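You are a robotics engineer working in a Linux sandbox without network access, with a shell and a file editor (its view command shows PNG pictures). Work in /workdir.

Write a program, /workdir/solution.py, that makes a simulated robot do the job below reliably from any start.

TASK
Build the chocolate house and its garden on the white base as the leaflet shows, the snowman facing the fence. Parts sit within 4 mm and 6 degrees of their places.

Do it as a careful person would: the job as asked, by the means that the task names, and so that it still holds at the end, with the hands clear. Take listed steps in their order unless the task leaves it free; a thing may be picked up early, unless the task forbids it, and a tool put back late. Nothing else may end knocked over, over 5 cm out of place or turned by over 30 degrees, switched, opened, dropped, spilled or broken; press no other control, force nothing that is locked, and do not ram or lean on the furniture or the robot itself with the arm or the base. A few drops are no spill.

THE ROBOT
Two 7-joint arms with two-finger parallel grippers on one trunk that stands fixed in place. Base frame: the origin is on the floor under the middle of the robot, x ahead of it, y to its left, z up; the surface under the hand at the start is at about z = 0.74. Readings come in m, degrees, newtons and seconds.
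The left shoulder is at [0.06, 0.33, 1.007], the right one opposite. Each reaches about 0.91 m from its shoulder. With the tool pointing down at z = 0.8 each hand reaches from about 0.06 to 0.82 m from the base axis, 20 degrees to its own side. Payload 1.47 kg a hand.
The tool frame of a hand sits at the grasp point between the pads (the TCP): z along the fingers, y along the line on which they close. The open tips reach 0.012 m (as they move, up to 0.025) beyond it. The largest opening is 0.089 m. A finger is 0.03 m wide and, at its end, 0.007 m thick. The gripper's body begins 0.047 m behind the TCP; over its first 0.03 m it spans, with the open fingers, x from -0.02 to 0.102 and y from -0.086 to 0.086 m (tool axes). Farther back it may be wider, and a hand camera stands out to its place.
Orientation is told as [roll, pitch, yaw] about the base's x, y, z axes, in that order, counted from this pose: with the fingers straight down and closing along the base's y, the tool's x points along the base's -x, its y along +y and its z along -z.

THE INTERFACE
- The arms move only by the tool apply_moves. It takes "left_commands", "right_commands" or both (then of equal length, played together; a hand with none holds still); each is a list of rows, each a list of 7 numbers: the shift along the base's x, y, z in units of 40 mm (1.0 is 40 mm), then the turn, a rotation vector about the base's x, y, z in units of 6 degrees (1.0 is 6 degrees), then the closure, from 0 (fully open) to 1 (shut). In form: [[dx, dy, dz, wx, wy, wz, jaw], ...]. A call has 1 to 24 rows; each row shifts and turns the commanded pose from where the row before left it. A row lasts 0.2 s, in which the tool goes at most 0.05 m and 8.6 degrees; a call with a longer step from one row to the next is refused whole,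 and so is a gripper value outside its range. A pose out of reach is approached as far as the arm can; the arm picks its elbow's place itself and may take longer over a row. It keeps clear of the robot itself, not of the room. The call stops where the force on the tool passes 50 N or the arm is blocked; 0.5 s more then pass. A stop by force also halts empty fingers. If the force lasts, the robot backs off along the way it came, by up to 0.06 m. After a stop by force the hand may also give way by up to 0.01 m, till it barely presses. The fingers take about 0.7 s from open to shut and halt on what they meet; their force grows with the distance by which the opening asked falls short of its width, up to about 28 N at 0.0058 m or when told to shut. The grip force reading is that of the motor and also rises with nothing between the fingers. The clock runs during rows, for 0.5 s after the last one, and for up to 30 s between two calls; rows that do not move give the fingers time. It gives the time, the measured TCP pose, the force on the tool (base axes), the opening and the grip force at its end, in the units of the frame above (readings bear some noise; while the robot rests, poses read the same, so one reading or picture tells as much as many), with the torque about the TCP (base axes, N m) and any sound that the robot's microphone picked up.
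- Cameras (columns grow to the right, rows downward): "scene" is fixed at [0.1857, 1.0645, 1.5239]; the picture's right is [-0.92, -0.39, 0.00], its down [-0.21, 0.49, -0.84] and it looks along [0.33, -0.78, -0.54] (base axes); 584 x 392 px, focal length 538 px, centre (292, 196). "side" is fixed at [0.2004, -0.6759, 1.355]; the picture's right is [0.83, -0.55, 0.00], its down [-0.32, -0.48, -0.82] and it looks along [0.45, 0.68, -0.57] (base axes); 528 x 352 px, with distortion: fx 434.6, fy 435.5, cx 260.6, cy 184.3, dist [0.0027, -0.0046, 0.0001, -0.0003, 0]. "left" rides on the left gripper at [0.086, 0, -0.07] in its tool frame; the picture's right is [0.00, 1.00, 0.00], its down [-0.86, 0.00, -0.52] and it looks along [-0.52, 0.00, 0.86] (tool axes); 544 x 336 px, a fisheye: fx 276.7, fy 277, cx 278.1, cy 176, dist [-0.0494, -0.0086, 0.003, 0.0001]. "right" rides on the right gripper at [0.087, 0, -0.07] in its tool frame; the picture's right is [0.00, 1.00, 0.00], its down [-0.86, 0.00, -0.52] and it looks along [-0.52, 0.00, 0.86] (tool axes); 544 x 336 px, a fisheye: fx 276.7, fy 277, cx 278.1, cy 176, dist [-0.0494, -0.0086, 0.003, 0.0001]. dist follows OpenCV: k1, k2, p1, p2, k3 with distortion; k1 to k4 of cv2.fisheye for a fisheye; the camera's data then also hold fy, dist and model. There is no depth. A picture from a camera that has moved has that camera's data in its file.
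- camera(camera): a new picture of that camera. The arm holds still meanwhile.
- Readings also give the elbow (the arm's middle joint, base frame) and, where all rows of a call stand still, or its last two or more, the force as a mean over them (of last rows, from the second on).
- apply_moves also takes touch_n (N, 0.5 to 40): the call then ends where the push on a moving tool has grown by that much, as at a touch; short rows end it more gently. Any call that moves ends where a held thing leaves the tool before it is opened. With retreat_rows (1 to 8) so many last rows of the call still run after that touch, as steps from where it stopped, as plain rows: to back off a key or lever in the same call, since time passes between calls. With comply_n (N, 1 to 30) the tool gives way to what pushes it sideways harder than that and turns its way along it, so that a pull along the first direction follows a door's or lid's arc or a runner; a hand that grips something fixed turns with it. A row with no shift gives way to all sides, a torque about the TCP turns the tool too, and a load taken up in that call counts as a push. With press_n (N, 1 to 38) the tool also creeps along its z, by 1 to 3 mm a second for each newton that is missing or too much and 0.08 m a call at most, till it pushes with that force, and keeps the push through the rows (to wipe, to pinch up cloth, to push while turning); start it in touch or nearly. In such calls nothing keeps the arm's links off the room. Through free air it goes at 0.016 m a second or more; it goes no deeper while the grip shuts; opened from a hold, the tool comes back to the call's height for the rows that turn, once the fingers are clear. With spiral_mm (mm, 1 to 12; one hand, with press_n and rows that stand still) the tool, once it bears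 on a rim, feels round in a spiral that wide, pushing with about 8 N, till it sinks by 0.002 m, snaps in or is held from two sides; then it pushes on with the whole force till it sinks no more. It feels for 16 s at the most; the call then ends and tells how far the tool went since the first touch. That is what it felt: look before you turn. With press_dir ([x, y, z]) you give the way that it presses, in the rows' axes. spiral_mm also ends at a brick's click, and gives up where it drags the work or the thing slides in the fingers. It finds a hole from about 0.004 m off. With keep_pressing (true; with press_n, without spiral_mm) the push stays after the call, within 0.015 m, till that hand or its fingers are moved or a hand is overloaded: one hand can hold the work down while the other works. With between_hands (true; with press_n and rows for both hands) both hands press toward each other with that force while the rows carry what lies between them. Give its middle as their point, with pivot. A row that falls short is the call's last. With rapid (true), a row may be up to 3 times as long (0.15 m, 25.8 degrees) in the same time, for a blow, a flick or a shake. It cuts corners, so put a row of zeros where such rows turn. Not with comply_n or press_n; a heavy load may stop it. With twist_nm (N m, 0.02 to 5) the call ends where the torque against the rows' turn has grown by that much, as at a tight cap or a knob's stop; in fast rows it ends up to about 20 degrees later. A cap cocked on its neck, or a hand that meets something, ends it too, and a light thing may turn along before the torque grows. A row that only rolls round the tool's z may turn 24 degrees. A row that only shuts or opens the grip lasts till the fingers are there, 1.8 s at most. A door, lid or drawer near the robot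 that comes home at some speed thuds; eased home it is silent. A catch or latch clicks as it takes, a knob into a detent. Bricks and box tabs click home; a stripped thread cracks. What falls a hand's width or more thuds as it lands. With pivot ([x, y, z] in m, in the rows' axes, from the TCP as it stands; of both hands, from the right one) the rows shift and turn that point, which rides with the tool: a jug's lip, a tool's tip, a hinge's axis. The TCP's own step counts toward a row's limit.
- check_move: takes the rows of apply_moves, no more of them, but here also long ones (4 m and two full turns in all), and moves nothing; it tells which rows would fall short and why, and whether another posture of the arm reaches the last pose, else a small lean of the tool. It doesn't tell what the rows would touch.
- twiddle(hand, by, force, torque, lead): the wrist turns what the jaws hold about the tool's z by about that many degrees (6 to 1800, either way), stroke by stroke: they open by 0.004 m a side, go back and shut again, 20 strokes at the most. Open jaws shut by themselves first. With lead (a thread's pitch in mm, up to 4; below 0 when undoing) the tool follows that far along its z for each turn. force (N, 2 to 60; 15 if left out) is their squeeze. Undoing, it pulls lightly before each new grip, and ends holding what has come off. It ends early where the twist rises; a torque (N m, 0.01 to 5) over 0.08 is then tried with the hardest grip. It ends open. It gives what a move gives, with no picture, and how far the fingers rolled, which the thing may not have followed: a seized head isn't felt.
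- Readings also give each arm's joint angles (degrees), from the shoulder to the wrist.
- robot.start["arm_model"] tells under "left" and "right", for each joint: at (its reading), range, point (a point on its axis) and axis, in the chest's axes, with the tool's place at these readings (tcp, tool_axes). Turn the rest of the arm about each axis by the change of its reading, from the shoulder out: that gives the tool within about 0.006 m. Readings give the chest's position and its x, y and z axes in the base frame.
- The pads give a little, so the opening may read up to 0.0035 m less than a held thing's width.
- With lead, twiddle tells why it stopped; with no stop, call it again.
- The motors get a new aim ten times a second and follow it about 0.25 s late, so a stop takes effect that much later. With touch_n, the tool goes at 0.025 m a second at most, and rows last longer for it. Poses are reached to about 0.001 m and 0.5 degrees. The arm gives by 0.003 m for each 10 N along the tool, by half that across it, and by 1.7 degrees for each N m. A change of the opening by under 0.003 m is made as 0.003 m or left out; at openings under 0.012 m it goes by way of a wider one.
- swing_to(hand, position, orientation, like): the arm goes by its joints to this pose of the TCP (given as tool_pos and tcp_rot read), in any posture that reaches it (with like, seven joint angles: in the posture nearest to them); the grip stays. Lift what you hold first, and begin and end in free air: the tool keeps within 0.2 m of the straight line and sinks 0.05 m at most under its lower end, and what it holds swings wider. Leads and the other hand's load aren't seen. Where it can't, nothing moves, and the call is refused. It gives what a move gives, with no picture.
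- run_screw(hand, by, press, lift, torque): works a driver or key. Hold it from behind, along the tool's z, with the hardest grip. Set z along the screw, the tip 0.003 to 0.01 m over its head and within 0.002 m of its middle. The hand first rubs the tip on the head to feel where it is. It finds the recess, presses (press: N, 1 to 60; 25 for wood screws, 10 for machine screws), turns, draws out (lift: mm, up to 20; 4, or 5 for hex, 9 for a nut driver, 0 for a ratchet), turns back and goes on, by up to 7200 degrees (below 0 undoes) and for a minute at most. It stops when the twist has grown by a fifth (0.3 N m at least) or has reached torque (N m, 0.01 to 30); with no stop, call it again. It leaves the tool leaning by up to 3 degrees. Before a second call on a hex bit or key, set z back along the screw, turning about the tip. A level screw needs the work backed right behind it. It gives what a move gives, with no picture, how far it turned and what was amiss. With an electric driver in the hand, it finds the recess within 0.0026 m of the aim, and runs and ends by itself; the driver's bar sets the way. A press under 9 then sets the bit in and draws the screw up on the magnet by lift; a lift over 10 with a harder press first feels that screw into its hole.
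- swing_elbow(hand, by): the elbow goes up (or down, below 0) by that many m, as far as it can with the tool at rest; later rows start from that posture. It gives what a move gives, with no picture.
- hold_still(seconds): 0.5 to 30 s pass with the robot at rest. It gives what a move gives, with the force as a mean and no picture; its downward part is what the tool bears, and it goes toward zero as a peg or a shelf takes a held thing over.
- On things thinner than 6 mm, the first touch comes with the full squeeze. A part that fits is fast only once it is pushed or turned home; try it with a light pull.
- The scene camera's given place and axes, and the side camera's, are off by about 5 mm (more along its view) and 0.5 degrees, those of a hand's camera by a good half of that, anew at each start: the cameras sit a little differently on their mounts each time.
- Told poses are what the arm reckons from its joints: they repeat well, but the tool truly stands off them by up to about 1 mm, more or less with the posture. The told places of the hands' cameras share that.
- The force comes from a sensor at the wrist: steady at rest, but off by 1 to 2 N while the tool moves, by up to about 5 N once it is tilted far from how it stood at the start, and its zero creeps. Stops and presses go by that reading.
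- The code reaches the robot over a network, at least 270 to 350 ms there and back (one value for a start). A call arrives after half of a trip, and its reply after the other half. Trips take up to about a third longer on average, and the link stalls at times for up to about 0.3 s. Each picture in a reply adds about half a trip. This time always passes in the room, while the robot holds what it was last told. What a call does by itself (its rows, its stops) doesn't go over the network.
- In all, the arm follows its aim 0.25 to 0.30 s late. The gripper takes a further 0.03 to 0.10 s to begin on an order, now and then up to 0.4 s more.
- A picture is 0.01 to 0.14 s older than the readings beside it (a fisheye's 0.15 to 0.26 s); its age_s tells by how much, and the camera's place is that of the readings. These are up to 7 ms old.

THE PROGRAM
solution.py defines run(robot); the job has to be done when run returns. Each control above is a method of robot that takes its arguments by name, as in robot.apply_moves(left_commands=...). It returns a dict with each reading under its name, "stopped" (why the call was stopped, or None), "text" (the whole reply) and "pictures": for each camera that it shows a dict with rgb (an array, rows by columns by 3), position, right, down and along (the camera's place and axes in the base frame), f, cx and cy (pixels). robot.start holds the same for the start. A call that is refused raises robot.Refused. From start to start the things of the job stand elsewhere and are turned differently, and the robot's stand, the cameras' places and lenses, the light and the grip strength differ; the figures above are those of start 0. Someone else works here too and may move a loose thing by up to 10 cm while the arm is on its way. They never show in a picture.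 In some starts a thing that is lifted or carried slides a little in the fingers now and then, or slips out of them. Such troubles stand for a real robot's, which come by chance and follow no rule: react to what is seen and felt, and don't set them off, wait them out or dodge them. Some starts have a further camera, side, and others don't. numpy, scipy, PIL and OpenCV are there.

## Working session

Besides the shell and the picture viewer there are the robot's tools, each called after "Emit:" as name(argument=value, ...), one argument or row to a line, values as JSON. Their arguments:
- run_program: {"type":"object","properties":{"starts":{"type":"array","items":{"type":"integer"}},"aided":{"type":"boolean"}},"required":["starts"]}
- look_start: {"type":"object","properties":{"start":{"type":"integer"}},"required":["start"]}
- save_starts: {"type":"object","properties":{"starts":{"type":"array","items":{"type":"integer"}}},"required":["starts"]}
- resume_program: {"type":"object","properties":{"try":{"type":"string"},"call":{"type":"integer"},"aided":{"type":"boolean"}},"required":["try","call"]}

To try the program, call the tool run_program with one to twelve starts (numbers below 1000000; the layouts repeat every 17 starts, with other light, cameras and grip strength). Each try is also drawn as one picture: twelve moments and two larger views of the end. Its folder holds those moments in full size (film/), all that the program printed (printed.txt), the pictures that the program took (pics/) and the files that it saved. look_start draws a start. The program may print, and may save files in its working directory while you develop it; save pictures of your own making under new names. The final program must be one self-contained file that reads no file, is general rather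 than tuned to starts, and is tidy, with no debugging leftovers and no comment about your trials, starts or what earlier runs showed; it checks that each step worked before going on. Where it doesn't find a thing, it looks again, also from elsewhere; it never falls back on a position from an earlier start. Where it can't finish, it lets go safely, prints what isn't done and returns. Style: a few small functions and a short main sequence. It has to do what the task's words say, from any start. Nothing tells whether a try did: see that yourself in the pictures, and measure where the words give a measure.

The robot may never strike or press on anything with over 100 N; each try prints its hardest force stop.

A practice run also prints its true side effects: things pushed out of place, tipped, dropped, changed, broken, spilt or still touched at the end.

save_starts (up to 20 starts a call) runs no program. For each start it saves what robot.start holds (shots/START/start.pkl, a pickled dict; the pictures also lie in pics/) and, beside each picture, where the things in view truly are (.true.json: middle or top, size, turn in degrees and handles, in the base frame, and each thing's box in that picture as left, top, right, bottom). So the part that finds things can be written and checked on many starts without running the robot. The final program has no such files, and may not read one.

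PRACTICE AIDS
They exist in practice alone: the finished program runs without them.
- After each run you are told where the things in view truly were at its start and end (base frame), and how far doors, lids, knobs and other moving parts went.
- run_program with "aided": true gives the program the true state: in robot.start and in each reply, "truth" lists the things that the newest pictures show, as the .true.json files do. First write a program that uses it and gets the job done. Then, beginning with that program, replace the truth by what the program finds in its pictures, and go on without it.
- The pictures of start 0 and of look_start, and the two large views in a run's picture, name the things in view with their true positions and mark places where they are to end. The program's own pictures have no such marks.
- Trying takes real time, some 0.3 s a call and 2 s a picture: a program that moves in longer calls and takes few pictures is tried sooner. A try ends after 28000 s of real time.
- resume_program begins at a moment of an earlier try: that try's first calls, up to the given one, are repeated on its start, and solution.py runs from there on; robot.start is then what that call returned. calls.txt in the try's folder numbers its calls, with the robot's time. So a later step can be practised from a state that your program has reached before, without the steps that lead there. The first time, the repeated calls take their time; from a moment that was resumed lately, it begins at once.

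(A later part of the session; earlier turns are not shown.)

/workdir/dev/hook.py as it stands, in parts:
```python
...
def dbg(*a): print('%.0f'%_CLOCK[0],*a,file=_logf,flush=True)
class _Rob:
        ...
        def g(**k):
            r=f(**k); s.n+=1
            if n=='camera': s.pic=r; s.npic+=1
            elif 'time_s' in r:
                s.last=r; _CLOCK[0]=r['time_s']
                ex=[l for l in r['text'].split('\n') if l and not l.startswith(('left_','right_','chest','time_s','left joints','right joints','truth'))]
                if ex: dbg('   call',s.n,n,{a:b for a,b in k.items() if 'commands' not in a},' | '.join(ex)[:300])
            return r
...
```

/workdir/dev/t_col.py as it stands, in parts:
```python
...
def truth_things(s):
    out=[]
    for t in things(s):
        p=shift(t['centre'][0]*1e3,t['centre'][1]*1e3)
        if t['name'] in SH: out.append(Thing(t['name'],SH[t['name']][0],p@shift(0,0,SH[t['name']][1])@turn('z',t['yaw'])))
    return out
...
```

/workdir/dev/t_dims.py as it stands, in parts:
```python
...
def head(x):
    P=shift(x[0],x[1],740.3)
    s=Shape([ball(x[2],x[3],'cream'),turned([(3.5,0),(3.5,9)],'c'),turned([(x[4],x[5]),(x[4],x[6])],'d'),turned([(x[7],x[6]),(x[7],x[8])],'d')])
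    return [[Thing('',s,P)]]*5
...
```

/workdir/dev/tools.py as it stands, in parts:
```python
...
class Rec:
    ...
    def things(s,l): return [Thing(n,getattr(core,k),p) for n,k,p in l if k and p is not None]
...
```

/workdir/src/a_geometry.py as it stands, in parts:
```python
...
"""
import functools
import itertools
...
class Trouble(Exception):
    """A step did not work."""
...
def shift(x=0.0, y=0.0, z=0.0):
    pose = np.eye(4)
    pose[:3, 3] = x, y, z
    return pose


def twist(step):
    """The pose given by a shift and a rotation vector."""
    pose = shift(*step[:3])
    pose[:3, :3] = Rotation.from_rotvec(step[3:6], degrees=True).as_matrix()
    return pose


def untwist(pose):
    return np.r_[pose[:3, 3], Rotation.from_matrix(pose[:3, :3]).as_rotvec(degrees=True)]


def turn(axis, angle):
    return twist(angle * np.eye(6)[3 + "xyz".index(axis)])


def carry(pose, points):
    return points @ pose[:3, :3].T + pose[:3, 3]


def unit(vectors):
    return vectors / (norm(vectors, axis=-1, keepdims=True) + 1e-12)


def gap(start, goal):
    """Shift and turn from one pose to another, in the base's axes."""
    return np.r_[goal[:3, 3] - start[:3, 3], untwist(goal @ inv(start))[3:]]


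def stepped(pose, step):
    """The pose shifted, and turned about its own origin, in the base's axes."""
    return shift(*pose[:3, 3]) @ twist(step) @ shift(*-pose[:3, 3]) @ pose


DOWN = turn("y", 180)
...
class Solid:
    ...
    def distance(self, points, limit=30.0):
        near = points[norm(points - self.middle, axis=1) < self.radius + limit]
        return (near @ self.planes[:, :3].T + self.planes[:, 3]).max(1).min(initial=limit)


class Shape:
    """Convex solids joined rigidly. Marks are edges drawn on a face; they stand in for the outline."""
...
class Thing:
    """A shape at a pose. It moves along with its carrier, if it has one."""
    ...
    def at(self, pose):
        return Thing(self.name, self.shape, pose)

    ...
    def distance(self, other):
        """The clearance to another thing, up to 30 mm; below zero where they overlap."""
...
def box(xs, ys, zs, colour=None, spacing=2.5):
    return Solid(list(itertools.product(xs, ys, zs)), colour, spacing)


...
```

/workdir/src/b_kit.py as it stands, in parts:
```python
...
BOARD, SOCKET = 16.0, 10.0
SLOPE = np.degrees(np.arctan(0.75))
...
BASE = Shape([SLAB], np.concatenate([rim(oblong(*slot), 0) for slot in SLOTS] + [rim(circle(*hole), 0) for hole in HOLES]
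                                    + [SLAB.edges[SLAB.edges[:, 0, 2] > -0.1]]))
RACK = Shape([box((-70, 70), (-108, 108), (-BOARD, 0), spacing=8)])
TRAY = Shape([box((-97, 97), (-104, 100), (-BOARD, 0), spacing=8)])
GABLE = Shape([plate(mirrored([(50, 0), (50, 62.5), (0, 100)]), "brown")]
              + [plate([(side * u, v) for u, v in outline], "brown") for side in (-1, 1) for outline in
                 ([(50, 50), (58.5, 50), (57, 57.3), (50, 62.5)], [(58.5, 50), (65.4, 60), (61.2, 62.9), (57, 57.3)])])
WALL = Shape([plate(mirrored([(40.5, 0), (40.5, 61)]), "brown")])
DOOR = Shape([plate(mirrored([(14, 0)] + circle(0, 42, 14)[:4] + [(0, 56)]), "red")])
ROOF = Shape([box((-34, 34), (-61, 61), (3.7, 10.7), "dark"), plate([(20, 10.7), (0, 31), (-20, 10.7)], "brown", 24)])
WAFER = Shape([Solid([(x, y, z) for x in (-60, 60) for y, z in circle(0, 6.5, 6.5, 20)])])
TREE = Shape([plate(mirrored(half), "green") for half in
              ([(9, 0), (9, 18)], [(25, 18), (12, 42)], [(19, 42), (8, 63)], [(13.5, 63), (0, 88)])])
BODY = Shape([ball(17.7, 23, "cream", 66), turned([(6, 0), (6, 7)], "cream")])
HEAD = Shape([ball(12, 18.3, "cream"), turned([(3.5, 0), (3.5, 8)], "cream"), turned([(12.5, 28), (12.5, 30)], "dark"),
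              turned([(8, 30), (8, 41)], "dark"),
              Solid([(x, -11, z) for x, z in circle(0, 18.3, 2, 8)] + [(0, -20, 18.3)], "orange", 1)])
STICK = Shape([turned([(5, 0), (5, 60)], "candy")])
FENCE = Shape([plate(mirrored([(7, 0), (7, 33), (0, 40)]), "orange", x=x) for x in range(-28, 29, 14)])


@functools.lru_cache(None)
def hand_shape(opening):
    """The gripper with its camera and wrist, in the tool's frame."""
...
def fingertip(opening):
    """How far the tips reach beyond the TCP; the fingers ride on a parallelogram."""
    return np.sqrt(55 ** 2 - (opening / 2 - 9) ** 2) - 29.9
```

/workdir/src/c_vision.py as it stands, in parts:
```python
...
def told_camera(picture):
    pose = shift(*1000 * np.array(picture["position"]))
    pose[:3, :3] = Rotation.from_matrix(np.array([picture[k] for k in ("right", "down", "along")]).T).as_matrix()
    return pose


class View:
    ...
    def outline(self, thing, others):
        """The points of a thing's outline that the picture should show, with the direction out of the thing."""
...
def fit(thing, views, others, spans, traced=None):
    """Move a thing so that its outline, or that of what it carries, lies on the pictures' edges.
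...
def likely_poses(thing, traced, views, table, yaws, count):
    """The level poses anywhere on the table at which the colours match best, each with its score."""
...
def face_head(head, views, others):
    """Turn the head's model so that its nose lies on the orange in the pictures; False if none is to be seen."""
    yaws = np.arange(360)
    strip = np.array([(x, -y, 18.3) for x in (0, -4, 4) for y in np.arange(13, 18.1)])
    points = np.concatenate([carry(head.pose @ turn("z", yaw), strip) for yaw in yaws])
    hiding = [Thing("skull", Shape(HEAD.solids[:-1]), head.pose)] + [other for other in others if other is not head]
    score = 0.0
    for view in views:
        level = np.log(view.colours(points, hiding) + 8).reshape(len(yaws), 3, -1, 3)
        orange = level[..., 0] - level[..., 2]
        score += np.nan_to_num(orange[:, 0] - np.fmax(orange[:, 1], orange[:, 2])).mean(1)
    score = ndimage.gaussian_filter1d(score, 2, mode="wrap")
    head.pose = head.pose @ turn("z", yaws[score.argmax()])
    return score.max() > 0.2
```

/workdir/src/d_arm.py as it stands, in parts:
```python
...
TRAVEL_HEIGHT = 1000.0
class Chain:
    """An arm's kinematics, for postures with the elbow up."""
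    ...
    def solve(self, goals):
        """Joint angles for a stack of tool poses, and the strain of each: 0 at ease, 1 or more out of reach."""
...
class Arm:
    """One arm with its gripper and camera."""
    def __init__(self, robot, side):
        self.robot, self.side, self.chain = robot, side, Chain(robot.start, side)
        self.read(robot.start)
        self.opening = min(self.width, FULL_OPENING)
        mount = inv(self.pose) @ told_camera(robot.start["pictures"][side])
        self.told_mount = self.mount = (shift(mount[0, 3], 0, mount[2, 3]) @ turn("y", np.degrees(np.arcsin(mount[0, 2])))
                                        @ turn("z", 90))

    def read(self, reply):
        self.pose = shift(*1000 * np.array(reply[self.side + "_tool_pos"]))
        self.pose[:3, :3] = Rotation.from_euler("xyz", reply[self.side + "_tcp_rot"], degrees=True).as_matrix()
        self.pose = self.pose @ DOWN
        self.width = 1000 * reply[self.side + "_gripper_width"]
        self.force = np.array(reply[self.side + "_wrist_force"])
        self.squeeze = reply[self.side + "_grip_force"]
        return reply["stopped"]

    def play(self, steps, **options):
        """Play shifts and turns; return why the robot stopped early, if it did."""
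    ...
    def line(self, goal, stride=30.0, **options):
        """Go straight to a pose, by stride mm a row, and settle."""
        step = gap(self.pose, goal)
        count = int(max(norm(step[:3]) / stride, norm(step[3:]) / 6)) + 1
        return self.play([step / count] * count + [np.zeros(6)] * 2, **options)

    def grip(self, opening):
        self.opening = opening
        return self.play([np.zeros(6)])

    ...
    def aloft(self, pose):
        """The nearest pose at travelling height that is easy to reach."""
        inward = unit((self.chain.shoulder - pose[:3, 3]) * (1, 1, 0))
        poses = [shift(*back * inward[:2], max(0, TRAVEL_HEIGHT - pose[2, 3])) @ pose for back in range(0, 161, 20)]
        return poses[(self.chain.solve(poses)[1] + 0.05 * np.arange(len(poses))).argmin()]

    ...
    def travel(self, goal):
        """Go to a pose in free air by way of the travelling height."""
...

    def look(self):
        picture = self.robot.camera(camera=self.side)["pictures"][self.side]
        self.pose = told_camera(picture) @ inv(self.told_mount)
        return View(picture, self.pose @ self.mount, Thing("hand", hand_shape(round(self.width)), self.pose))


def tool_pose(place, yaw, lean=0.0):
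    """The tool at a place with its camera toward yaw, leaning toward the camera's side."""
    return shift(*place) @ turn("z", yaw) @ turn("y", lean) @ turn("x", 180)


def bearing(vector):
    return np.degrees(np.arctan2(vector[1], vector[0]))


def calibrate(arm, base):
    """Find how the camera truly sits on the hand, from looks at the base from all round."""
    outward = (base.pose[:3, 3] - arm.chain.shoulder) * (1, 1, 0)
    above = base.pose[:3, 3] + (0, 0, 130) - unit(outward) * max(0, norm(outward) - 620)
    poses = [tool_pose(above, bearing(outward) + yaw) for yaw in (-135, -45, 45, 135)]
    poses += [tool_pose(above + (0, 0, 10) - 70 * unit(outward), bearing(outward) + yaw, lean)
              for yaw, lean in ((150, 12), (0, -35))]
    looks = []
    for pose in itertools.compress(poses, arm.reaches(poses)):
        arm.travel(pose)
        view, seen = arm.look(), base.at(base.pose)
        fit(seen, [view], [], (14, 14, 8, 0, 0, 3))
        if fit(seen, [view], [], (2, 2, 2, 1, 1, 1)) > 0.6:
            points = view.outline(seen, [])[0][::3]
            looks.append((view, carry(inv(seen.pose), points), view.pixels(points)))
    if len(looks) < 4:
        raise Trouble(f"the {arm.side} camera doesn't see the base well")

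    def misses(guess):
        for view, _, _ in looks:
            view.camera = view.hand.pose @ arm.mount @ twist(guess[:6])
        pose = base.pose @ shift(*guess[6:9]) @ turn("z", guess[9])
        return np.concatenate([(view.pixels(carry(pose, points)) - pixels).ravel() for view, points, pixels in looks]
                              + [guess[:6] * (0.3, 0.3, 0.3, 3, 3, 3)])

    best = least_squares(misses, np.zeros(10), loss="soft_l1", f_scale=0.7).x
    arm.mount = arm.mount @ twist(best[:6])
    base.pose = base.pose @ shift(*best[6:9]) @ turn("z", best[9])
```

View /workdir/v/m1.png

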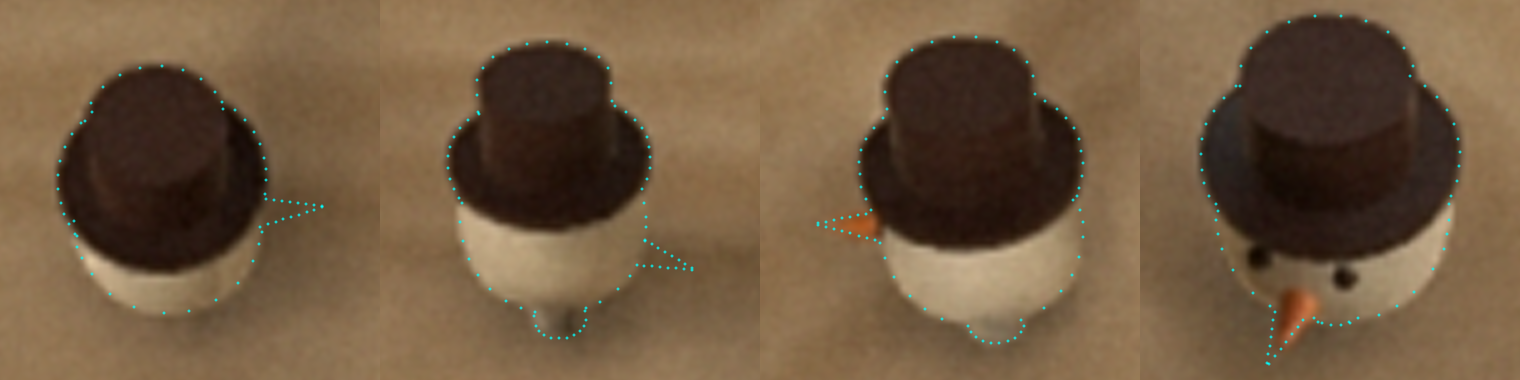

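```bash
cd /workdir; python3 - <<'E'
p='src/c_vision.py'; s=open(p).read()
s=s.replace('''    head.pose = head.pose @ turn("z", yaws[score.argmax()])
    return score.max() > 0.2
''','''    seen = score.max() > 0.2
    behind = bearing(carry(inv(head.pose), np.mean([view.camera[:3, 3] for view in views], axis=0))) - 90
    head.pose = head.pose @ turn("z", yaws[score.argmax()] if seen else behind)
    return seen
''').replace("so that its nose lies on the orange in the pictures; False if none is to be seen.","so that its nose lies on the orange in the pictures, or else points away unseen.")
open(p,'w').write(s)
p='src/d_arm.py'; s=open(p).read()
s=s.replace('''def bearing(vector):
    return np.degrees(np.arctan2(vector[1], vector[0]))


''','')
s=s.replace('''        self.robot, self.side, self.chain = robot, side, Chain(robot.start, side)
        self.read(robot.start)
''','''        self.robot, self.side, self.chain = robot, side, Chain(robot.start, side)
        self.sign = 1 if side == "left" else -1
        self.bias = np.zeros(6)
        self.read(robot.start)
''')
s=s.replace('''        self.pose = shift(*1000 * np.array(reply[self.side + "_tool_pos"]))
        self.pose[:3, :3] = Rotation.from_euler("xyz", reply[self.side + "_tcp_rot"], degrees=True).as_matrix()
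        self.pose = self.pose @ DOWN
''','''        self.reading = shift(*1000 * np.array(reply[self.side + "_tool_pos"]))
        self.reading[:3, :3] = Rotation.from_euler("xyz", reply[self.side + "_tcp_rot"], degrees=True).as_matrix()
        self.pose = stepped(self.reading @ DOWN, self.bias)
''')
s=s.replace('''    def grip(self, opening):''','''    def nudge(self, goal):
        """Make a small correction as part of a brisk move, since the arm ignores steps that are too fine."""
        aside = np.array([0, 0, 5, 0, 0, 2.0])
        self.play([aside, np.zeros(6), gap(stepped(self.pose, aside), goal), np.zeros(6), np.zeros(6)])

    def grip(self, opening):''')
s=s.replace('''    def look(self):
        picture = self.robot.camera(camera=self.side)["pictures"][self.side]
        self.pose = told_camera(picture) @ inv(self.told_mount)
''','''    def park(self):
        pose = tool_pose((280, 500 * self.sign, 1060), 0)
        if norm(gap(self.pose, pose)) > 10:
            self.travel(pose)

    def look(self):
        """Take a picture. Its camera's place tells the tool's pose more finely than the readings do."""
        picture = self.robot.camera(camera=self.side)["pictures"][self.side]
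        self.pose = told_camera(picture) @ inv(self.told_mount)
        self.bias = gap(self.reading @ DOWN, self.pose)
''')
s=s.replace('''from looks at the base from all round."""''','''from looks at the base from all round. Returns those looks."""''')
s+='''    return [view for view, _, _ in looks]
'''
open(p,'w').write(s)
p='src/a_geometry.py'; s=open(p).read()
s=s.replace('''def gap(start''','''def bearing(vector):
    return np.degrees(np.arctan2(vector[1], vector[0]))


def gap(start''')
open(p,'w').write(s)
E
cat > src/e_parts.py <<'E'


# ---------------------------------------------------------------- the parts, their seats and how they are held

class Kind:
    """A kind of part.

    jaws: the opening before the grip, the opening asked for, and the part's width between the pads.
    holds: for each way to hold it, the fingertips' place on the part, and the yaw and lean of the hand.
    turns: the turns about its own z axis that leave it the same.
    push: the force at which setting it down stops. slant: how far it comes in sideways for each mm down."""

    def __init__(self, name, shape, seats, jaws, holds, turns=(0, 180), push=10.0, slant=(0, 0), face=None):
        self.name, self.shape, self.seats = name, shape, seats
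        self.opening, self.squeeze, self.width = jaws
        self.grasps = [tool_pose(*hold) @ shift(0, 0, -fingertip(self.width)) for hold in holds]
        self.turns = [turn("z", angle) for angle in turns]
        self.push, self.slant, self.face = push, np.r_[slant, 1.0], face


def sine(angle):
    return np.sin(np.radians(angle))


def around(height, reach=15, leans=(0, 12, -12, 24, -24)):
    """Holds with the fingertips reaching so far beyond a point on the part's axis."""
    return [((-reach * sine(lean), 0, height - reach * sine(90 + lean)), 0, lean) for lean in leans]


def sockets(*places, yaw=0):
    return [shift(x, y, -SOCKET) @ turn("z", yaw) for x, y in places]


ANY_TURN = range(0, 360, 15)
RIDGE = shift(0, 22, 100 - SOCKET)

GABLES = Kind("gable", GABLE, sockets((0, 68.5), (0, -24.5)), (21, 0, 7), around(80))
WALLS = Kind("side wall", WALL, sockets((-46.5, 22), (46.5, 22), yaw=90), (21, 0, 7), around(54, leans=(0, 10, -10)))
DOORS = Kind("door", DOOR, sockets((0, -34.5)), (40, 0, 28),
             [((0, 4.3 - 15 * sine(90 + lean), 25 - 15 * sine(lean)), -90, lean) for lean in (14, 20)], slant=(0, -0.2))
ROOFS = Kind("roof", ROOF, [RIDGE @ turn("z", yaw) @ turn("y", SLOPE) @ shift(36.3, 0, -3.7) for yaw in (0, 180)],
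             (40, 0, 24), [((-16 * sine(lean), 0, 12.7 + 15.5 * abs(sine(lean))), yaw, lean * sine(90 + yaw))
                           for yaw in (0, 180) for lean in (-36, -24, -12, 0, 12, 24)], (0,), push=5, face=face_roof)
WAFERS = Kind("wafer", WAFER, [RIDGE @ shift(0, 0, 3.5) @ turn("z", 90)], (21, 10.5, 12),
              [((0, 0, 2.5 + 15.5 * abs(sine(lean))), 0, lean) for lean in (0, 7, -7, 14, -14)], push=4)
TREES = Kind("tree", TREE, sockets((-101, 45), (101, 45)), (21, 0, 7), around(64))
BODIES = Kind("snowman's body", BODY, [shift(97, -25, -6.5)], (48, 31.5, 34), around(23, 8, (0, 12, 24)), ANY_TURN, push=4)
HEADS = Kind("snowman's head", HEAD, [shift(97, -25, 26)], (28, 13, 15.5),
             [((0, 0, 31.5 + 10 * sine(lean)), yaw, lean) for yaw in range(-165, -14, 15) for lean in (0, 10, 20)],
             (0,), push=4, face=face_head)
STICKS = Kind("candy stick", STICK, sockets((-26, -74), (26, -74)), (24, 0, 10), around(52, leans=(0, 12, 24)), ANY_TURN)
FENCES = Kind("fence", FENCE, sockets((-80, -74), (80, -74)), (21, 0, 7), around(36))

LEAFLET = [GABLES, WALLS, DOORS, ROOFS, WAFERS, TREES, BODIES, HEADS, STICKS, FENCES]
ON_RACK = [(DOORS, 0, -84), (WALLS, 0, -42), (WALLS, 0, 0), (GABLES, 0, 42), (GABLES, 0, 84)]
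ON_TRAY = [(TREES, -47, 77), (TREES, 47, 77), (FENCES, -47, 33), (FENCES, 47, 33), (STICKS, -72, -19), (STICKS, -26, -19)]


class Part(Thing):
    def __init__(self, kind, pose, carrier=None):
        super().__init__(kind.name, kind.shape, pose, carrier)
        self.kind, self.seat = kind, None
E
cat > src/f_scene.py <<'E'


# ---------------------------------------------------------------- the table and what is on it

class Scene:
    """Both arms, and what is known of the things on the table."""

    def __init__(self, robot):
        self.arms = [Arm(robot, side) for side in ("left", "right")]
        self.table = 740.0
        self.base = Thing("base", BASE, shift(0, 0, self.table + BOARD))
        self.things = []

    def explore(self):
        """Find the base, calibrate the cameras on it and then find all the rest."""
        self.find(self.base, [arm.look() for arm in self.arms])
        views = []
        for arm in self.arms:
            self.use(arm)
            arm.opening = 21
            views += calibrate(arm, self.base) + self.survey(arm)
        self.table = self.base.pose[2, 3] - BOARD
        level = shift(0, 0, self.table)
        rack, tray = (Thing(*board, shift(0, 0, self.table + BOARD)) for board in (("rack", RACK), ("tray", TRAY)))
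        for board, load in ((rack, ON_RACK), (tray, ON_TRAY)):
            self.find(board, views, [Part(kind, shift(x, y, -SOCKET), board) for kind, x, y in load])
        self.things.append(Part(WAFERS, shift(0, -77.3, 0), tray))
        for kind in (ROOFS, ROOFS, BODIES, HEADS):
            self.find(Part(kind, level), views)

    def use(self, arm):
        for other in self.arms:
            if other is not arm:
                other.park()

    def survey(self, arm, further=0.0):
        """Pictures of an arm's half of the table."""
        self.use(arm)
        views = []
        for x, y, yaw, lean in ((480, 280, 180, -12), (590, 330, 0, -35), (510, 60, 25 * -arm.sign, -25)):
            arm.travel(arm.aloft(tool_pose((x + further, y * arm.sign, TRAVEL_HEIGHT), yaw + further / 2, lean)))
            views.append(arm.look())
        return views

    def find(self, thing, views, load=()):
        """Find a thing anywhere on the table, by its load if it has one; look from elsewhere if need be."""
        self.things = [other for other in self.things if other is not thing and other not in load]
        for further in (0, -50, 50, None):
            if self.recognise(thing, list(load) or [thing], views):
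                self.things += [thing, *load]
                return
            if further is not None:
                views = [view for arm in self.arms for view in self.survey(arm, further)]
        raise Trouble(f"the {thing.name} is nowhere to be seen")

    def recognise(self, thing, traced, views):
        """Put a thing at the best of the poses that its colours suggest; tell whether its outline agrees."""
        spin = thing.shape not in (BODY, HEAD)
        trials = []
        for pose, score in likely_poses(thing, traced, views, self.table, range(0, 360, 6) if spin else [0], 8):
            thing.pose = pose
            if score > 0.08 and all(thing.distance(other) > -8 for other in self.things):
                others = self.things + traced
                best = sorted(views, key=lambda view: -len(view.outline(traced[-1], others)[0])
                              / norm(view.camera[:3, 3] - pose[:3, 3]) ** 2)[:3]
                share = fit(thing, best, others, (12, 12, 0, 0, 0, 7 * spin), traced)
                trials.append((score * share ** 2, share, thing.pose, best))
        if not trials:
            return False
        _, share, thing.pose, best = max(trials, key=lambda trial: trial[0])
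        if isinstance(thing, Part) and thing.kind.face:
            thing.kind.face(thing, best, self.things)
        return share > 0.35

    def load(self, thing):
        """The parts on the rack or the tray."""
        return [] if thing is self.base else [part for part in self.things if part.carrier is thing]

    def measure(self, thing, views, doubt):
        """Fit a standing thing, and the board under it, to close views; tell whether it is there."""
        root = thing.carrier or thing
        before, spin = root.pose, thing.shape not in (BODY, HEAD, STICK)
        traced = self.load(root) or [root]
        turning = any(other.shape not in (BODY, HEAD, STICK) for other in traced)
        fit(root, views, self.things, (doubt, doubt, 0, 0, 0, doubt / 2 * turning), traced)
        share = fit(root, views, self.things, (1, 1, 1, 0, 0, 0.5 * turning), traced)
        if thing is not root:
            share = fit(thing, views, self.things, (1, 1, 0, 0, 0, spin))
        if share < 0.5:
            root.pose = before
        return share >= 0.5

    def find_again(self, thing, arm):
        root = thing.carrier or thing
        self.find(root, self.survey(arm), self.load(root))

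    def bounds(self):
        """The table, and the space behind the farthest thing, where the leaflet stands."""
        back = max(carry(thing.pose, thing.shape.points)[:, 0].max() for thing in self.things)
        return [Thing("table", BEYOND, shift(0, 0, self.table)),
                Thing("leaflet", BEYOND, shift(back + 15, 0, self.table) @ turn("y", -75))]
E
cat >> src/b_kit.py <<'E'
E
python3 - <<'E'
p='/workdir/src/b_kit.py'; s=open(p).read()
s=s.replace('''for x in range(-28, 29, 14)])
''','''for x in range(-28, 29, 14)])
BEYOND = Shape([box((-2000, 2000), (-2000, 2000), (-1000, 0), spacing=4000)])
''')
open(p,'w').write(s)
E
cat > src/g_plan.py <<'E'


# ---------------------------------------------------------------- choosing a hand and a hold

Move = collections.namedtuple("Move", "cost part arm grasp start_turn carrier seat final")


def crowding(tool, opening, obstacles, rises=(0, 35, 70)):
    """A cost for the hand coming near things on its way down to a pose; infinite if it would touch."""
    hands = [Thing("hand", hand_shape(opening), shift(0, 0, rise) @ tool) for rise in rises]
    cost = 0.0
    for thing in obstacles:
        if thing.shape is BEYOND or norm(thing.pose[:2, 3] - tool[:2, 3]) < 280:
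            room = min(hand.distance(thing) for hand in hands)
            if room < 1:
                return np.inf
            cost += max(0.0, 1 - room / 10) ** 2
    return cost


def easiest(scene, arm, part, site, lookout=None):
    """For each hold of a part standing at a site: the lowest cost, and the turn of the part that gives it."""
    kind = part.kind
    obstacles = [thing for thing in scene.things if thing is not part] + scene.bounds()
    tools = np.array([[site @ spin @ grasp for spin in kind.turns] for grasp in kind.grasps])
    strain = np.maximum(*[arm.chain.solve(shift(0, 0, rise) @ tools.reshape(-1, 4, 4))[1] for rise in (0, 100)])
    costs = np.where(strain < 0.95, 2 * strain ** 2, np.inf).reshape(tools.shape[:2]) + 1.5 * (1 + tools[..., 2, 2])
    if lookout is not None:
        costs += 0.15 * (1 + tools[..., :3, 0] @ unit(lookout - site[:3, 3]))
    found = []
    for row, poses in zip(costs, tools):
        best = np.inf, None
        for index in np.argsort(row):
            if row[index] < best[0]:
                best = min(best, (row[index] + crowding(poses[index], kind.opening, obstacles), kind.turns[index]),
                           key=lambda option: option[0])
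        found.append(best)
    return found


def best_move(scene, part, start, carrier, seat, final=True):
    """The easiest way to bring a part from a pose to a seat, given on its carrier or else on the table."""
    goal = carrier.pose @ seat if carrier else seat
    moves = []
    for arm in scene.arms:
        ends = zip(easiest(scene, arm, part, start), easiest(scene, arm, part, goal, scene.base.pose[:3, 3]))
        for grasp, ((first, start_turn), (second, end_turn)) in zip(part.kind.grasps, ends):
            if first + second < np.inf:
                moves.append(Move(first + second, part, arm, grasp, start_turn, carrier, seat @ end_turn, final))
    return min(moves, key=lambda move: move.cost, default=Move(np.inf, *[None] * 7))


def rests(scene, part, seat):
    """Places where a part may wait to be taken anew: a vacant seat like its own, or a clear patch of the table."""
    if len(part.kind.turns) > 1 and part.kind is not BODIES:
        return [(scene.base, other) for other in vacant(scene, part.kind) if other is not seat]
    spots = [shift(x, y, scene.table) for x in range(340, 661, 40) for y in range(-260, 261, 40)]
    others = np.concatenate([carry(thing.pose, thing.shape.points[::5]) for thing in scene.things if thing is not part])
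    room = [min(110, norm(others[:, :2] - spot[:2, 3], axis=1).min()) - 0.1 * norm(spot[:2, 3] - (470, 0))
            if scene.base.distance(part.at(spot)) > 20 else -np.inf for spot in spots]
    return [(None, spots[index] @ turn("z", yaw)) for index in np.argsort(room)[:-3:-1]
            for yaw in ((0,) if part.kind is BODIES else (0, 90, 180, 270))]


def vacant(scene, kind):
    return [seat for seat in kind.seats if not any(getattr(thing, "seat", None) is seat for thing in scene.things)]


def plan(scene, part, seat):
    """The next move for a part: straight to its seat, or to a rest from which it can be taken there."""
    best = best_move(scene, part, part.pose, scene.base, seat)
    if best.cost > 5:
        for carrier, rest in rests(scene, part, seat):
            first = best_move(scene, part, part.pose, carrier, rest, final=False)
            if first.cost + 2 < best.cost:
                second = best_move(scene, part, carrier.pose @ rest if carrier else rest, scene.base, seat)
                best = min(best, first._replace(cost=first.cost + second.cost + 2), key=lambda move: move.cost)
    if best.cost == np.inf:
        raise Trouble(f"no hand can bring the {part.name} to its place")
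    return best


def choose(scene, kind):
    """The vacant seat that is hardest to fill, and the spare part that suits it best."""
    spare = [thing for thing in scene.things if getattr(thing, "kind", None) is kind and thing.seat is None]
    options = [min(((best_move(scene, part, part.pose, scene.base, seat).cost, part, seat) for part in spare),
                   key=lambda option: option[0]) for seat in vacant(scene, kind)]
    return max(options, key=lambda option: option[0])[1:]


def side_pose(scene, move):
    """A pose from which the hand sees a part at right angles to the way that it will hold it."""
    tool, arm = move.part.pose @ move.start_turn @ move.grasp, move.arm
    place = np.r_[move.part.pose[:2, 3], scene.table + 155]
    inward = unit((arm.chain.shoulder - place) * (1, 1, 0))
    options = [(abs(abs(yaw) - 90) / 40 + abs(lean) / 40 + back / 80,
                tool_pose(place + back * inward, bearing(tool[:3, 0]) + yaw, lean))
               for yaw in (-120, -90, -60, 60, 90, 120, 180) for lean in (0, -20, 15) for back in (0, 40, 80, 120)]
    costs = np.array([cost for cost, _ in options]) + 3 * arm.chain.solve([pose for _, pose in options])[1] ** 4
    for index in np.argsort(costs):
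        if crowding(options[index][1], move.part.kind.opening, scene.things + scene.bounds(), (0,)) < 0.1:
            return options[index][1]
    return arm.aloft(tool)
E
cat > src/h_job.py <<'E'


# ---------------------------------------------------------------- the job

HOVER = 14.0


def approach(scene, part, seat):
    """Bring a hand over a part and measure it from two sides. Returns the move to make."""
    for _ in range(6):
        move = plan(scene, part, seat)
        arm, views = move.arm, []
        scene.use(arm)
        arm.opening = part.kind.opening
        arm.travel(side_pose(scene, move))
        views.append(arm.look())
        if not scene.measure(part, views, 12):
            scene.find_again(part, arm)
            continue
        if part.kind.face:
            part.kind.face(part, views, scene.things)
            move = plan(scene, part, seat)
            if move.arm is not arm:
                continue
        before = part.pose
        arm.travel(shift(0, 0, 45) @ part.pose @ move.start_turn @ move.grasp)
        views.append(arm.look())
        if not scene.measure(part, views[1:], 4) or not scene.measure(part, views, 2):
            continue
        if (not part.kind.face or part.kind.face(part, views, scene.things)) and norm(gap(before, part.pose)) < 12:
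            return move
    raise Trouble(f"the {part.name} can't be made out")


def pick(scene, move):
    """Take a part and lift it. Returns the frame between the pads, which carries it from then on."""
    arm, part, kind = move.arm, move.part, move.part.kind
    part.pose = part.pose @ move.start_turn
    tool = part.pose @ move.grasp
    arm.line(shift(0, 0, 35) @ tool)
    arm.line(tool, 10, touch_n=7)
    if norm(gap(arm.pose, tool)) < 2.5:
        arm.grip(kind.squeeze)
        arm.look()
    if norm(gap(arm.pose, tool)) > 2.5 or abs(arm.width - kind.width) > 3:
        arm.grip(kind.opening)
        arm.line(shift(0, 0, 60) @ arm.pose)
        return None
    pads = Thing("pads", None, np.eye(4), arm)
    part.carrier, part.local = pads, twist(untwist(inv(arm.pose) @ tool) * (1, 0, 1, 0, 1, 0)) @ inv(move.grasp)
    arm.line(shift(0, 0, HOVER) @ arm.pose, 5)
    return pads


def check_hold(scene, part, view):
    """See that the part is still in the hand, and how it lies there."""
    pads = part.carrier
    if abs(pads.carrier.width - part.kind.width) > 3:
        raise Trouble(f"the {part.name} left the hand")
    firm, loose = pads.pose, fit(pads, [view], scene.things, (8, 0, 10, 0, 10, 0), [part])
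    slid, pads.pose = pads.pose, firm
    share = fit(pads, [view], scene.things, (0, 0.5, 0, 0.2, 0, 0.2), [part])
    if loose > share + 0.2 and norm(gap(firm, slid)) > 3:
        pads.pose = slid


def tool_for(move, height):
    """Where the tool must be for the held part to stand that high over its seat."""
    seat = move.carrier.pose @ move.seat if move.carrier else move.seat
    return seat @ shift(0, 0, height) @ inv(move.part.pose) @ move.arm.pose


def sight(scene, move, doubt):
    """Look at the held part and the base together."""
    view = move.arm.look()
    check_hold(scene, move.part, view)
    if move.carrier and not scene.measure(scene.base, [view], doubt):
        raise Trouble("the base is not where it was")


def aim(scene, move):
    """Bring the held part exactly over its seat."""
    for _ in range(3):
        sight(scene, move, 3)
        error = gap(move.part.pose, move.part.pose @ inv(move.arm.pose @ inv(move.part.pose) @ move.part.pose) @ move.arm.pose)
        error = untwist(inv(move.part.pose) @ tool_for(move, HOVER) @ inv(move.arm.pose) @ move.part.pose)
        dbg("aim", error)
        if norm(error[:2]) < 0.25 and abs(error[5]) < 0.15:
            return
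        move.arm.nudge(tool_for(move, HOVER))


def height(move):
    return -untwist(inv(move.part.pose) @ tool_for(move, 0) @ inv(move.arm.pose) @ move.part.pose)[2]


def place(scene, move):
    """Carry the held part to its seat, set it in and let go."""
    arm, part, kind = move.arm, move.part, move.part.kind
    high = shift(*scene.base.pose[:3, :3] @ kind.slant * (30 if kind in (ROOFS, WAFERS) else 100))
    arm.travel(high @ tool_for(move, HOVER))
    sight(scene, move, 10)
    arm.line(high @ tool_for(move, HOVER))
    arm.line(tool_for(move, HOVER + 8), 10, touch_n=7)
    arm.line(tool_for(move, HOVER))
    for attempt in range(3):
        aim(scene, move)
        down = -(part.pose[:3, 2]) * (height(move) + 0.7)
        arm.line(shift(*down) @ arm.pose, 1.5, touch_n=kind.push)
        dbg("down", height(move), arm.force)
        if height(move) > 2.5 and attempt and kind.squeeze == 0:
            arm.play([np.zeros(6)] * 2, press_n=12, spiral_mm=3, press_dir=unit(down).tolist())
            dbg("spiral", height(move), arm.force)
        if height(move) < 2.5:
            break
        arm.line(tool_for(move, HOVER), 5)
    print(part.name, arm.side, "attempt", attempt, "h %.1f" % height(move))
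    arm.grip(kind.opening)
    part.carrier, part.local = move.carrier, move.seat
    arm.line(shift(*0.4 * high[:3, 3]) @ arm.pose, 10)
    return fit(part, [arm.look()], scene.things, (3, 3, 0, 0, 0, 3 * (len(kind.turns) < 3)))


def build(scene, kind):
    """Fill one vacant seat with a part of this kind."""
    part, seat = choose(scene, kind)
    for _ in range(6):
        move = approach(scene, part, seat)
        dbg("move", part.name, move.arm.side, "cost %.2f" % move.cost, untwist(move.grasp), move.final)
        if pick(scene, move):
            place(scene, move)
            if move.final:
                part.seat = seat
                return
    raise Trouble(f"the {part.name} would not go into its place")


def run(robot):
    scene = Scene(robot)
    scene.explore()
    for kind in LEAFLET:
        while vacant(scene, kind):
            build(scene, kind)
    for arm in scene.arms:
        arm.park()
E
sed -i 's/^import functools/import collections\nimport functools/' src/a_geometry.py
sed -i '/error = gap(move.part.pose, move.part.pose @ inv/d' src/h_job.py
dev/build.sh dev/hook.py
cat > dev/t_plan.py <<'E'
import sys; sys.path.insert(0,'/workdir/dev')
from t_col import *
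KN={'gable wall':GABLES,'side wall':WALLS,'door slab':DOORS,'fir tree':TREES,'fence panel':FENCES,'roof slab':ROOFS,'candy stick':STICKS,'snowman body':BODIES}
HEADS_AT={0:(511,-330),1:(460,-364),2:(420,8),3:(720,-148),5:(592,-300),6:(732,-268),8:(464,-244),9:(784,-252),11:(792,-224),12:(564,-416),16:(412,-208)}
class Rob:
    def __init__(s,k): s.start=pickle.load(open(f'/workdir/shots/{k}/start.pkl','rb'))
def true_scene(s):
    sc=Scene(Rob(s)); T=truth_things(s); g=lambda n:[t for t in T if t.name==n]
    sc.base.pose=g('snow base')[0].pose
    rack=Thing('rack',RACK,g('door slab')[0].pose@shift(0,84,10)); tray=Thing('tray',TRAY,sorted(g('fir tree'),key=lambda t:-t.pose[1,3])[0].pose@shift(47,-77,10))
    sc.things=[sc.base,rack,tray]+[Part(k,shift(x,y,-10),b) for b,l in ((rack,ON_RACK),(tray,ON_TRAY)) for k,x,y in l]+[Part(WAFERS,shift(0,-77.3),tray)]
    sc.things+=[Part(KN[t.name],t.pose) for t in g('roof slab')+g('snowman body')]+[Part(HEADS,shift(*HEADS_AT.get(s,(750,-380)),740)@turn('z',s*77))]
    return sc
if __name__=='__main__':
  for s in map(int,sys.argv[1:]):
    sc=true_scene(s); out=[]; t0=time.time()
    for kind in LEAFLET:
        while vacant(sc,kind) and any(getattr(t,'kind',0) is kind and t.seat is None for t in sc.things):
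            part,seat=choose(sc,kind)
            for _ in range(3):
                try: m=plan(sc,part,seat)
                except Trouble as e: out.append('!!'+kind.name[-4:]); part.carrier,part.local=sc.base,seat; break
                sp=side_pose(sc,m); st=m.arm.chain.solve([sp])[1][0]
                lean=np.degrees(np.arcsin(-m.grasp[2,0]))
                out.append('%s%s%s %.1f/%d%s'%('' if m.final else '*',kind.name[-4:],m.arm.side[0].upper(),m.cost,round(lean),' s%.1f'%st if st>.8 else ''))
                part.carrier,part.local=m.carrier,m.seat
                if m.final: break
            part.seat=seat
    print(s,'|'.join(out),'%.0fs'%(time.time()-t0),flush=True)
E
(python3 dev/t_plan.py 0 1 2 3 4 5 6 7 8 > /tmp/a.txt 2>&1 & python3 dev/t_plan.py 9 10 11 12 13 14 15 16 > /tmp/b.txt 2>&1; wait); cat /tmp/a.txt /tmp/b.txt
```

```text
1132 solution.py
0 ableL 0.4/12|ableL 0.1/0|wallL 0.1/0|wallL 0.2/0|doorL 2.2/14|roofL 1.3/-24|roofR 1.2/-24|aferL 1.4/-14|treeL 2.0/24|treeR 0.1/12|bodyR 0.4/12|headR 0.1/10|tickR 0.1/12|tickR 0.0/0|!!ence|enceR 2.1/0 23s
1 ableL 0.3/0|ableL 0.2/0|wallL 0.2/-10|wallL 0.1/0|doorL 0.8/14|roofL 1.7/0|roofR 1.3/-24|aferL 1.4/-14|treeR 0.1/-12|treeR 0.0/0|bodyL 0.1/0|headR 0.1/10|tickL 0.1/12|tickR 0.0/0|!!ence|enceR 0.6/0 24s
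2 ableL 0.3/0|ableL 0.1/0|wallL 0.2/0|wallL 0.2/0|doorL 2.1/14|roofL 0.8/12|roofR 1.1/-24|aferL 1.4/-7|treeL 0.1/12|treeR 0.1/12|bodyR 0.4/12|headR 0.0/0|tickR 0.1/0|tickL 0.0/0|!!ence|enceL 0.7/12 41s
3 ableL 0.7/0|ableL 1.9/0|wallL 0.3/-10|wallL 0.1/0|doorL 0.8/14|roofR 1.9/-24|roofL 0.8/0|aferL 1.4/-7|treeR 0.9/-24|treeR 0.0/0|bodyR 0.5/0|headR 0.2/10|tickL 0.1/12|tickR 0.0/0|!!ence|enceR 0.5/12 23s
4 ableL 0.9/-12|ableL 2.0/12|wallL 0.1/0|wallL 0.1/0|doorL 0.8/14|*roofR 3.0/-24|roofR 0.4/-36|*roofL 3.0/-24|roofR 0.3/12|aferR 1.5/-14|treeR 0.0/0|treeR 0.0/0|bodyR 0.1/0|headR 0.3/10|tickL 0.2/12|tickR 0.1/0|!!ence|enceR 1.7/0 44s
5 ableL 0.4/12|ableL 0.2/0|wallL 0.4/-10|wallL 0.1/-10|doorL 0.8/14|roofL 0.8/12|*roofL 2.8/12|roofR 0.4/-36|aferL 1.4/-7|treeR 0.1/-12|treeR 0.0/0|bodyL 0.2/12|headR 0.0/0|tickR 0.0/0|tickR 0.0/0|!!ence|enceR 0.6/0 36s
6 ableL 0.3/0|ableL 0.1/0|wallL 0.3/0|wallL 0.2/0|doorR 0.9/14|roofL 1.8/12|roofL 2.1/-24|aferR 1.4/-14|treeR 0.3/0|treeR 0.1/-12|bodyR 0.1/0|!!head|tickR 0.0/0|tickR 0.0/0|!!ence|enceR 0.8/0 25s
7 ableL 0.3/0|ableL 0.2/0|wallL 0.2/-10|wallL 0.1/-10|doorL 0.8/14|roofL 0.8/0|roofR 1.2/-24|aferR 1.4/-14|treeR 0.1/-12|treeR 0.0/0|bodyL 0.1/0|headR 0.3/10|tickR 0.1/0|tickR 0.0/0|!!ence|enceR 0.7/0 25s
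8 ableL 0.3/0|ableL 0.2/0|wallL 0.2/0|wallL 0.2/-10|doorL 0.8/14|roofL 3.0/0|roofR 1.4/-24|aferR 1.4/-7|treeR 0.6/-12|treeR 0.4/-12|bodyR 0.5/0|headL 0.5/10|tickR 0.0/0|tickR 0.0/0|!!ence|enceR 0.5/0 23s
9 ableL 0.3/0|ableL 0.1/0|wallL 0.1/0|wallL 0.1/0|doorR 1.7/14|roofL 1.5/0|roofL 1.5/-24|aferR 1.4/-14|treeR 0.4/0|treeR 0.0/0|bodyR 0.4/0|headR 0.6/20|tickR 0.0/0|tickR 0.0/0|!!ence|enceR 0.4/12 20s
10 ableL 0.3/0|ableL 0.2/0|wallL 0.3/0|wallL 0.8/10|!!door|roofL 0.4/0|roofL 0.6/-12|aferL 1.4/-7|treeR 0.1/0|treeR 0.0/0|bodyR 0.7/12|headR 1.1/20|tickR 0.0/0|tickR 0.0/0|!!ence|enceR 0.7/0 21s
11 ableL 0.6/24|ableL 0.2/0|wallL 0.3/-10|wallL 0.1/0|doorL 1.1/14|roofL 1.3/-24|roofR 1.2/-24|aferR 1.4/-14|treeR 1.7/-24|treeR 0.1/12|bodyR 0.2/12|!!head|tickR 0.2/0|tickR 0.0/0|!!ence|enceR 0.5/0 41s
12 ableL 0.3/0|ableL 0.5/12|wallL 0.2/0|wallL 0.1/0|doorL 0.8/14|roofR 1.7/0|roofR 1.1/-24|aferL 1.4/-7|treeR 0.0/0|treeR 0.0/0|bodyR 0.1/0|headR 0.1/0|tickL 0.0/0|tickL 0.1/12|!!ence|enceR 0.9/0 31s
13 ableL 0.4/12|ableL 0.1/0|wallL 0.1/0|wallL 0.1/0|doorL 1.8/14|roofR 1.9/-24|roofL 0.9/-12|aferL 1.6/-14|*treeR 2.7/24|treeL 0.2/-12|treeR 0.4/12|bodyL 0.2/12|headR 0.4/20|tickR 0.1/12|tickR 0.1/12|!!ence|enceR 1.3/0 32s
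14 ableL 0.4/12|ableL 0.2/0|wallL 0.1/0|wallL 0.1/0|doorL 1.6/14|roofL 1.3/-24|roofR 1.3/-12|aferR 1.4/-14|treeR 1.3/-24|treeR 0.0/0|bodyR 0.1/0|headR 0.4/10|tickR 0.1/12|tickR 0.0/0|!!ence|enceR 0.5/0 32s
15 ableL 0.3/0|ableL 0.1/0|wallL 0.2/0|wallL 0.2/0|doorL 1.8/14|roofR 1.4/-24|roofL 0.4/-12|aferR 1.4/-7|treeR 0.9/-12|treeR 0.9/0|bodyR 0.5/12|!!head|tickL 0.4/24|tickR 0.1/0|!!ence|!!ence 29s
16 ableL 0.3/0|ableL 0.1/0|wallL 0.2/0|wallL 0.2/0|doorL 1.4/14|roofL 1.2/0|roofR 0.7/-12|aferR 1.4/-14|treeR 0.0/0|treeR 0.0/0|bodyR 0.3/12|headR 0.1/10|tickR 0.0/0|tickR 0.0/0|!!ence|enceR 0.7/0 29s
```

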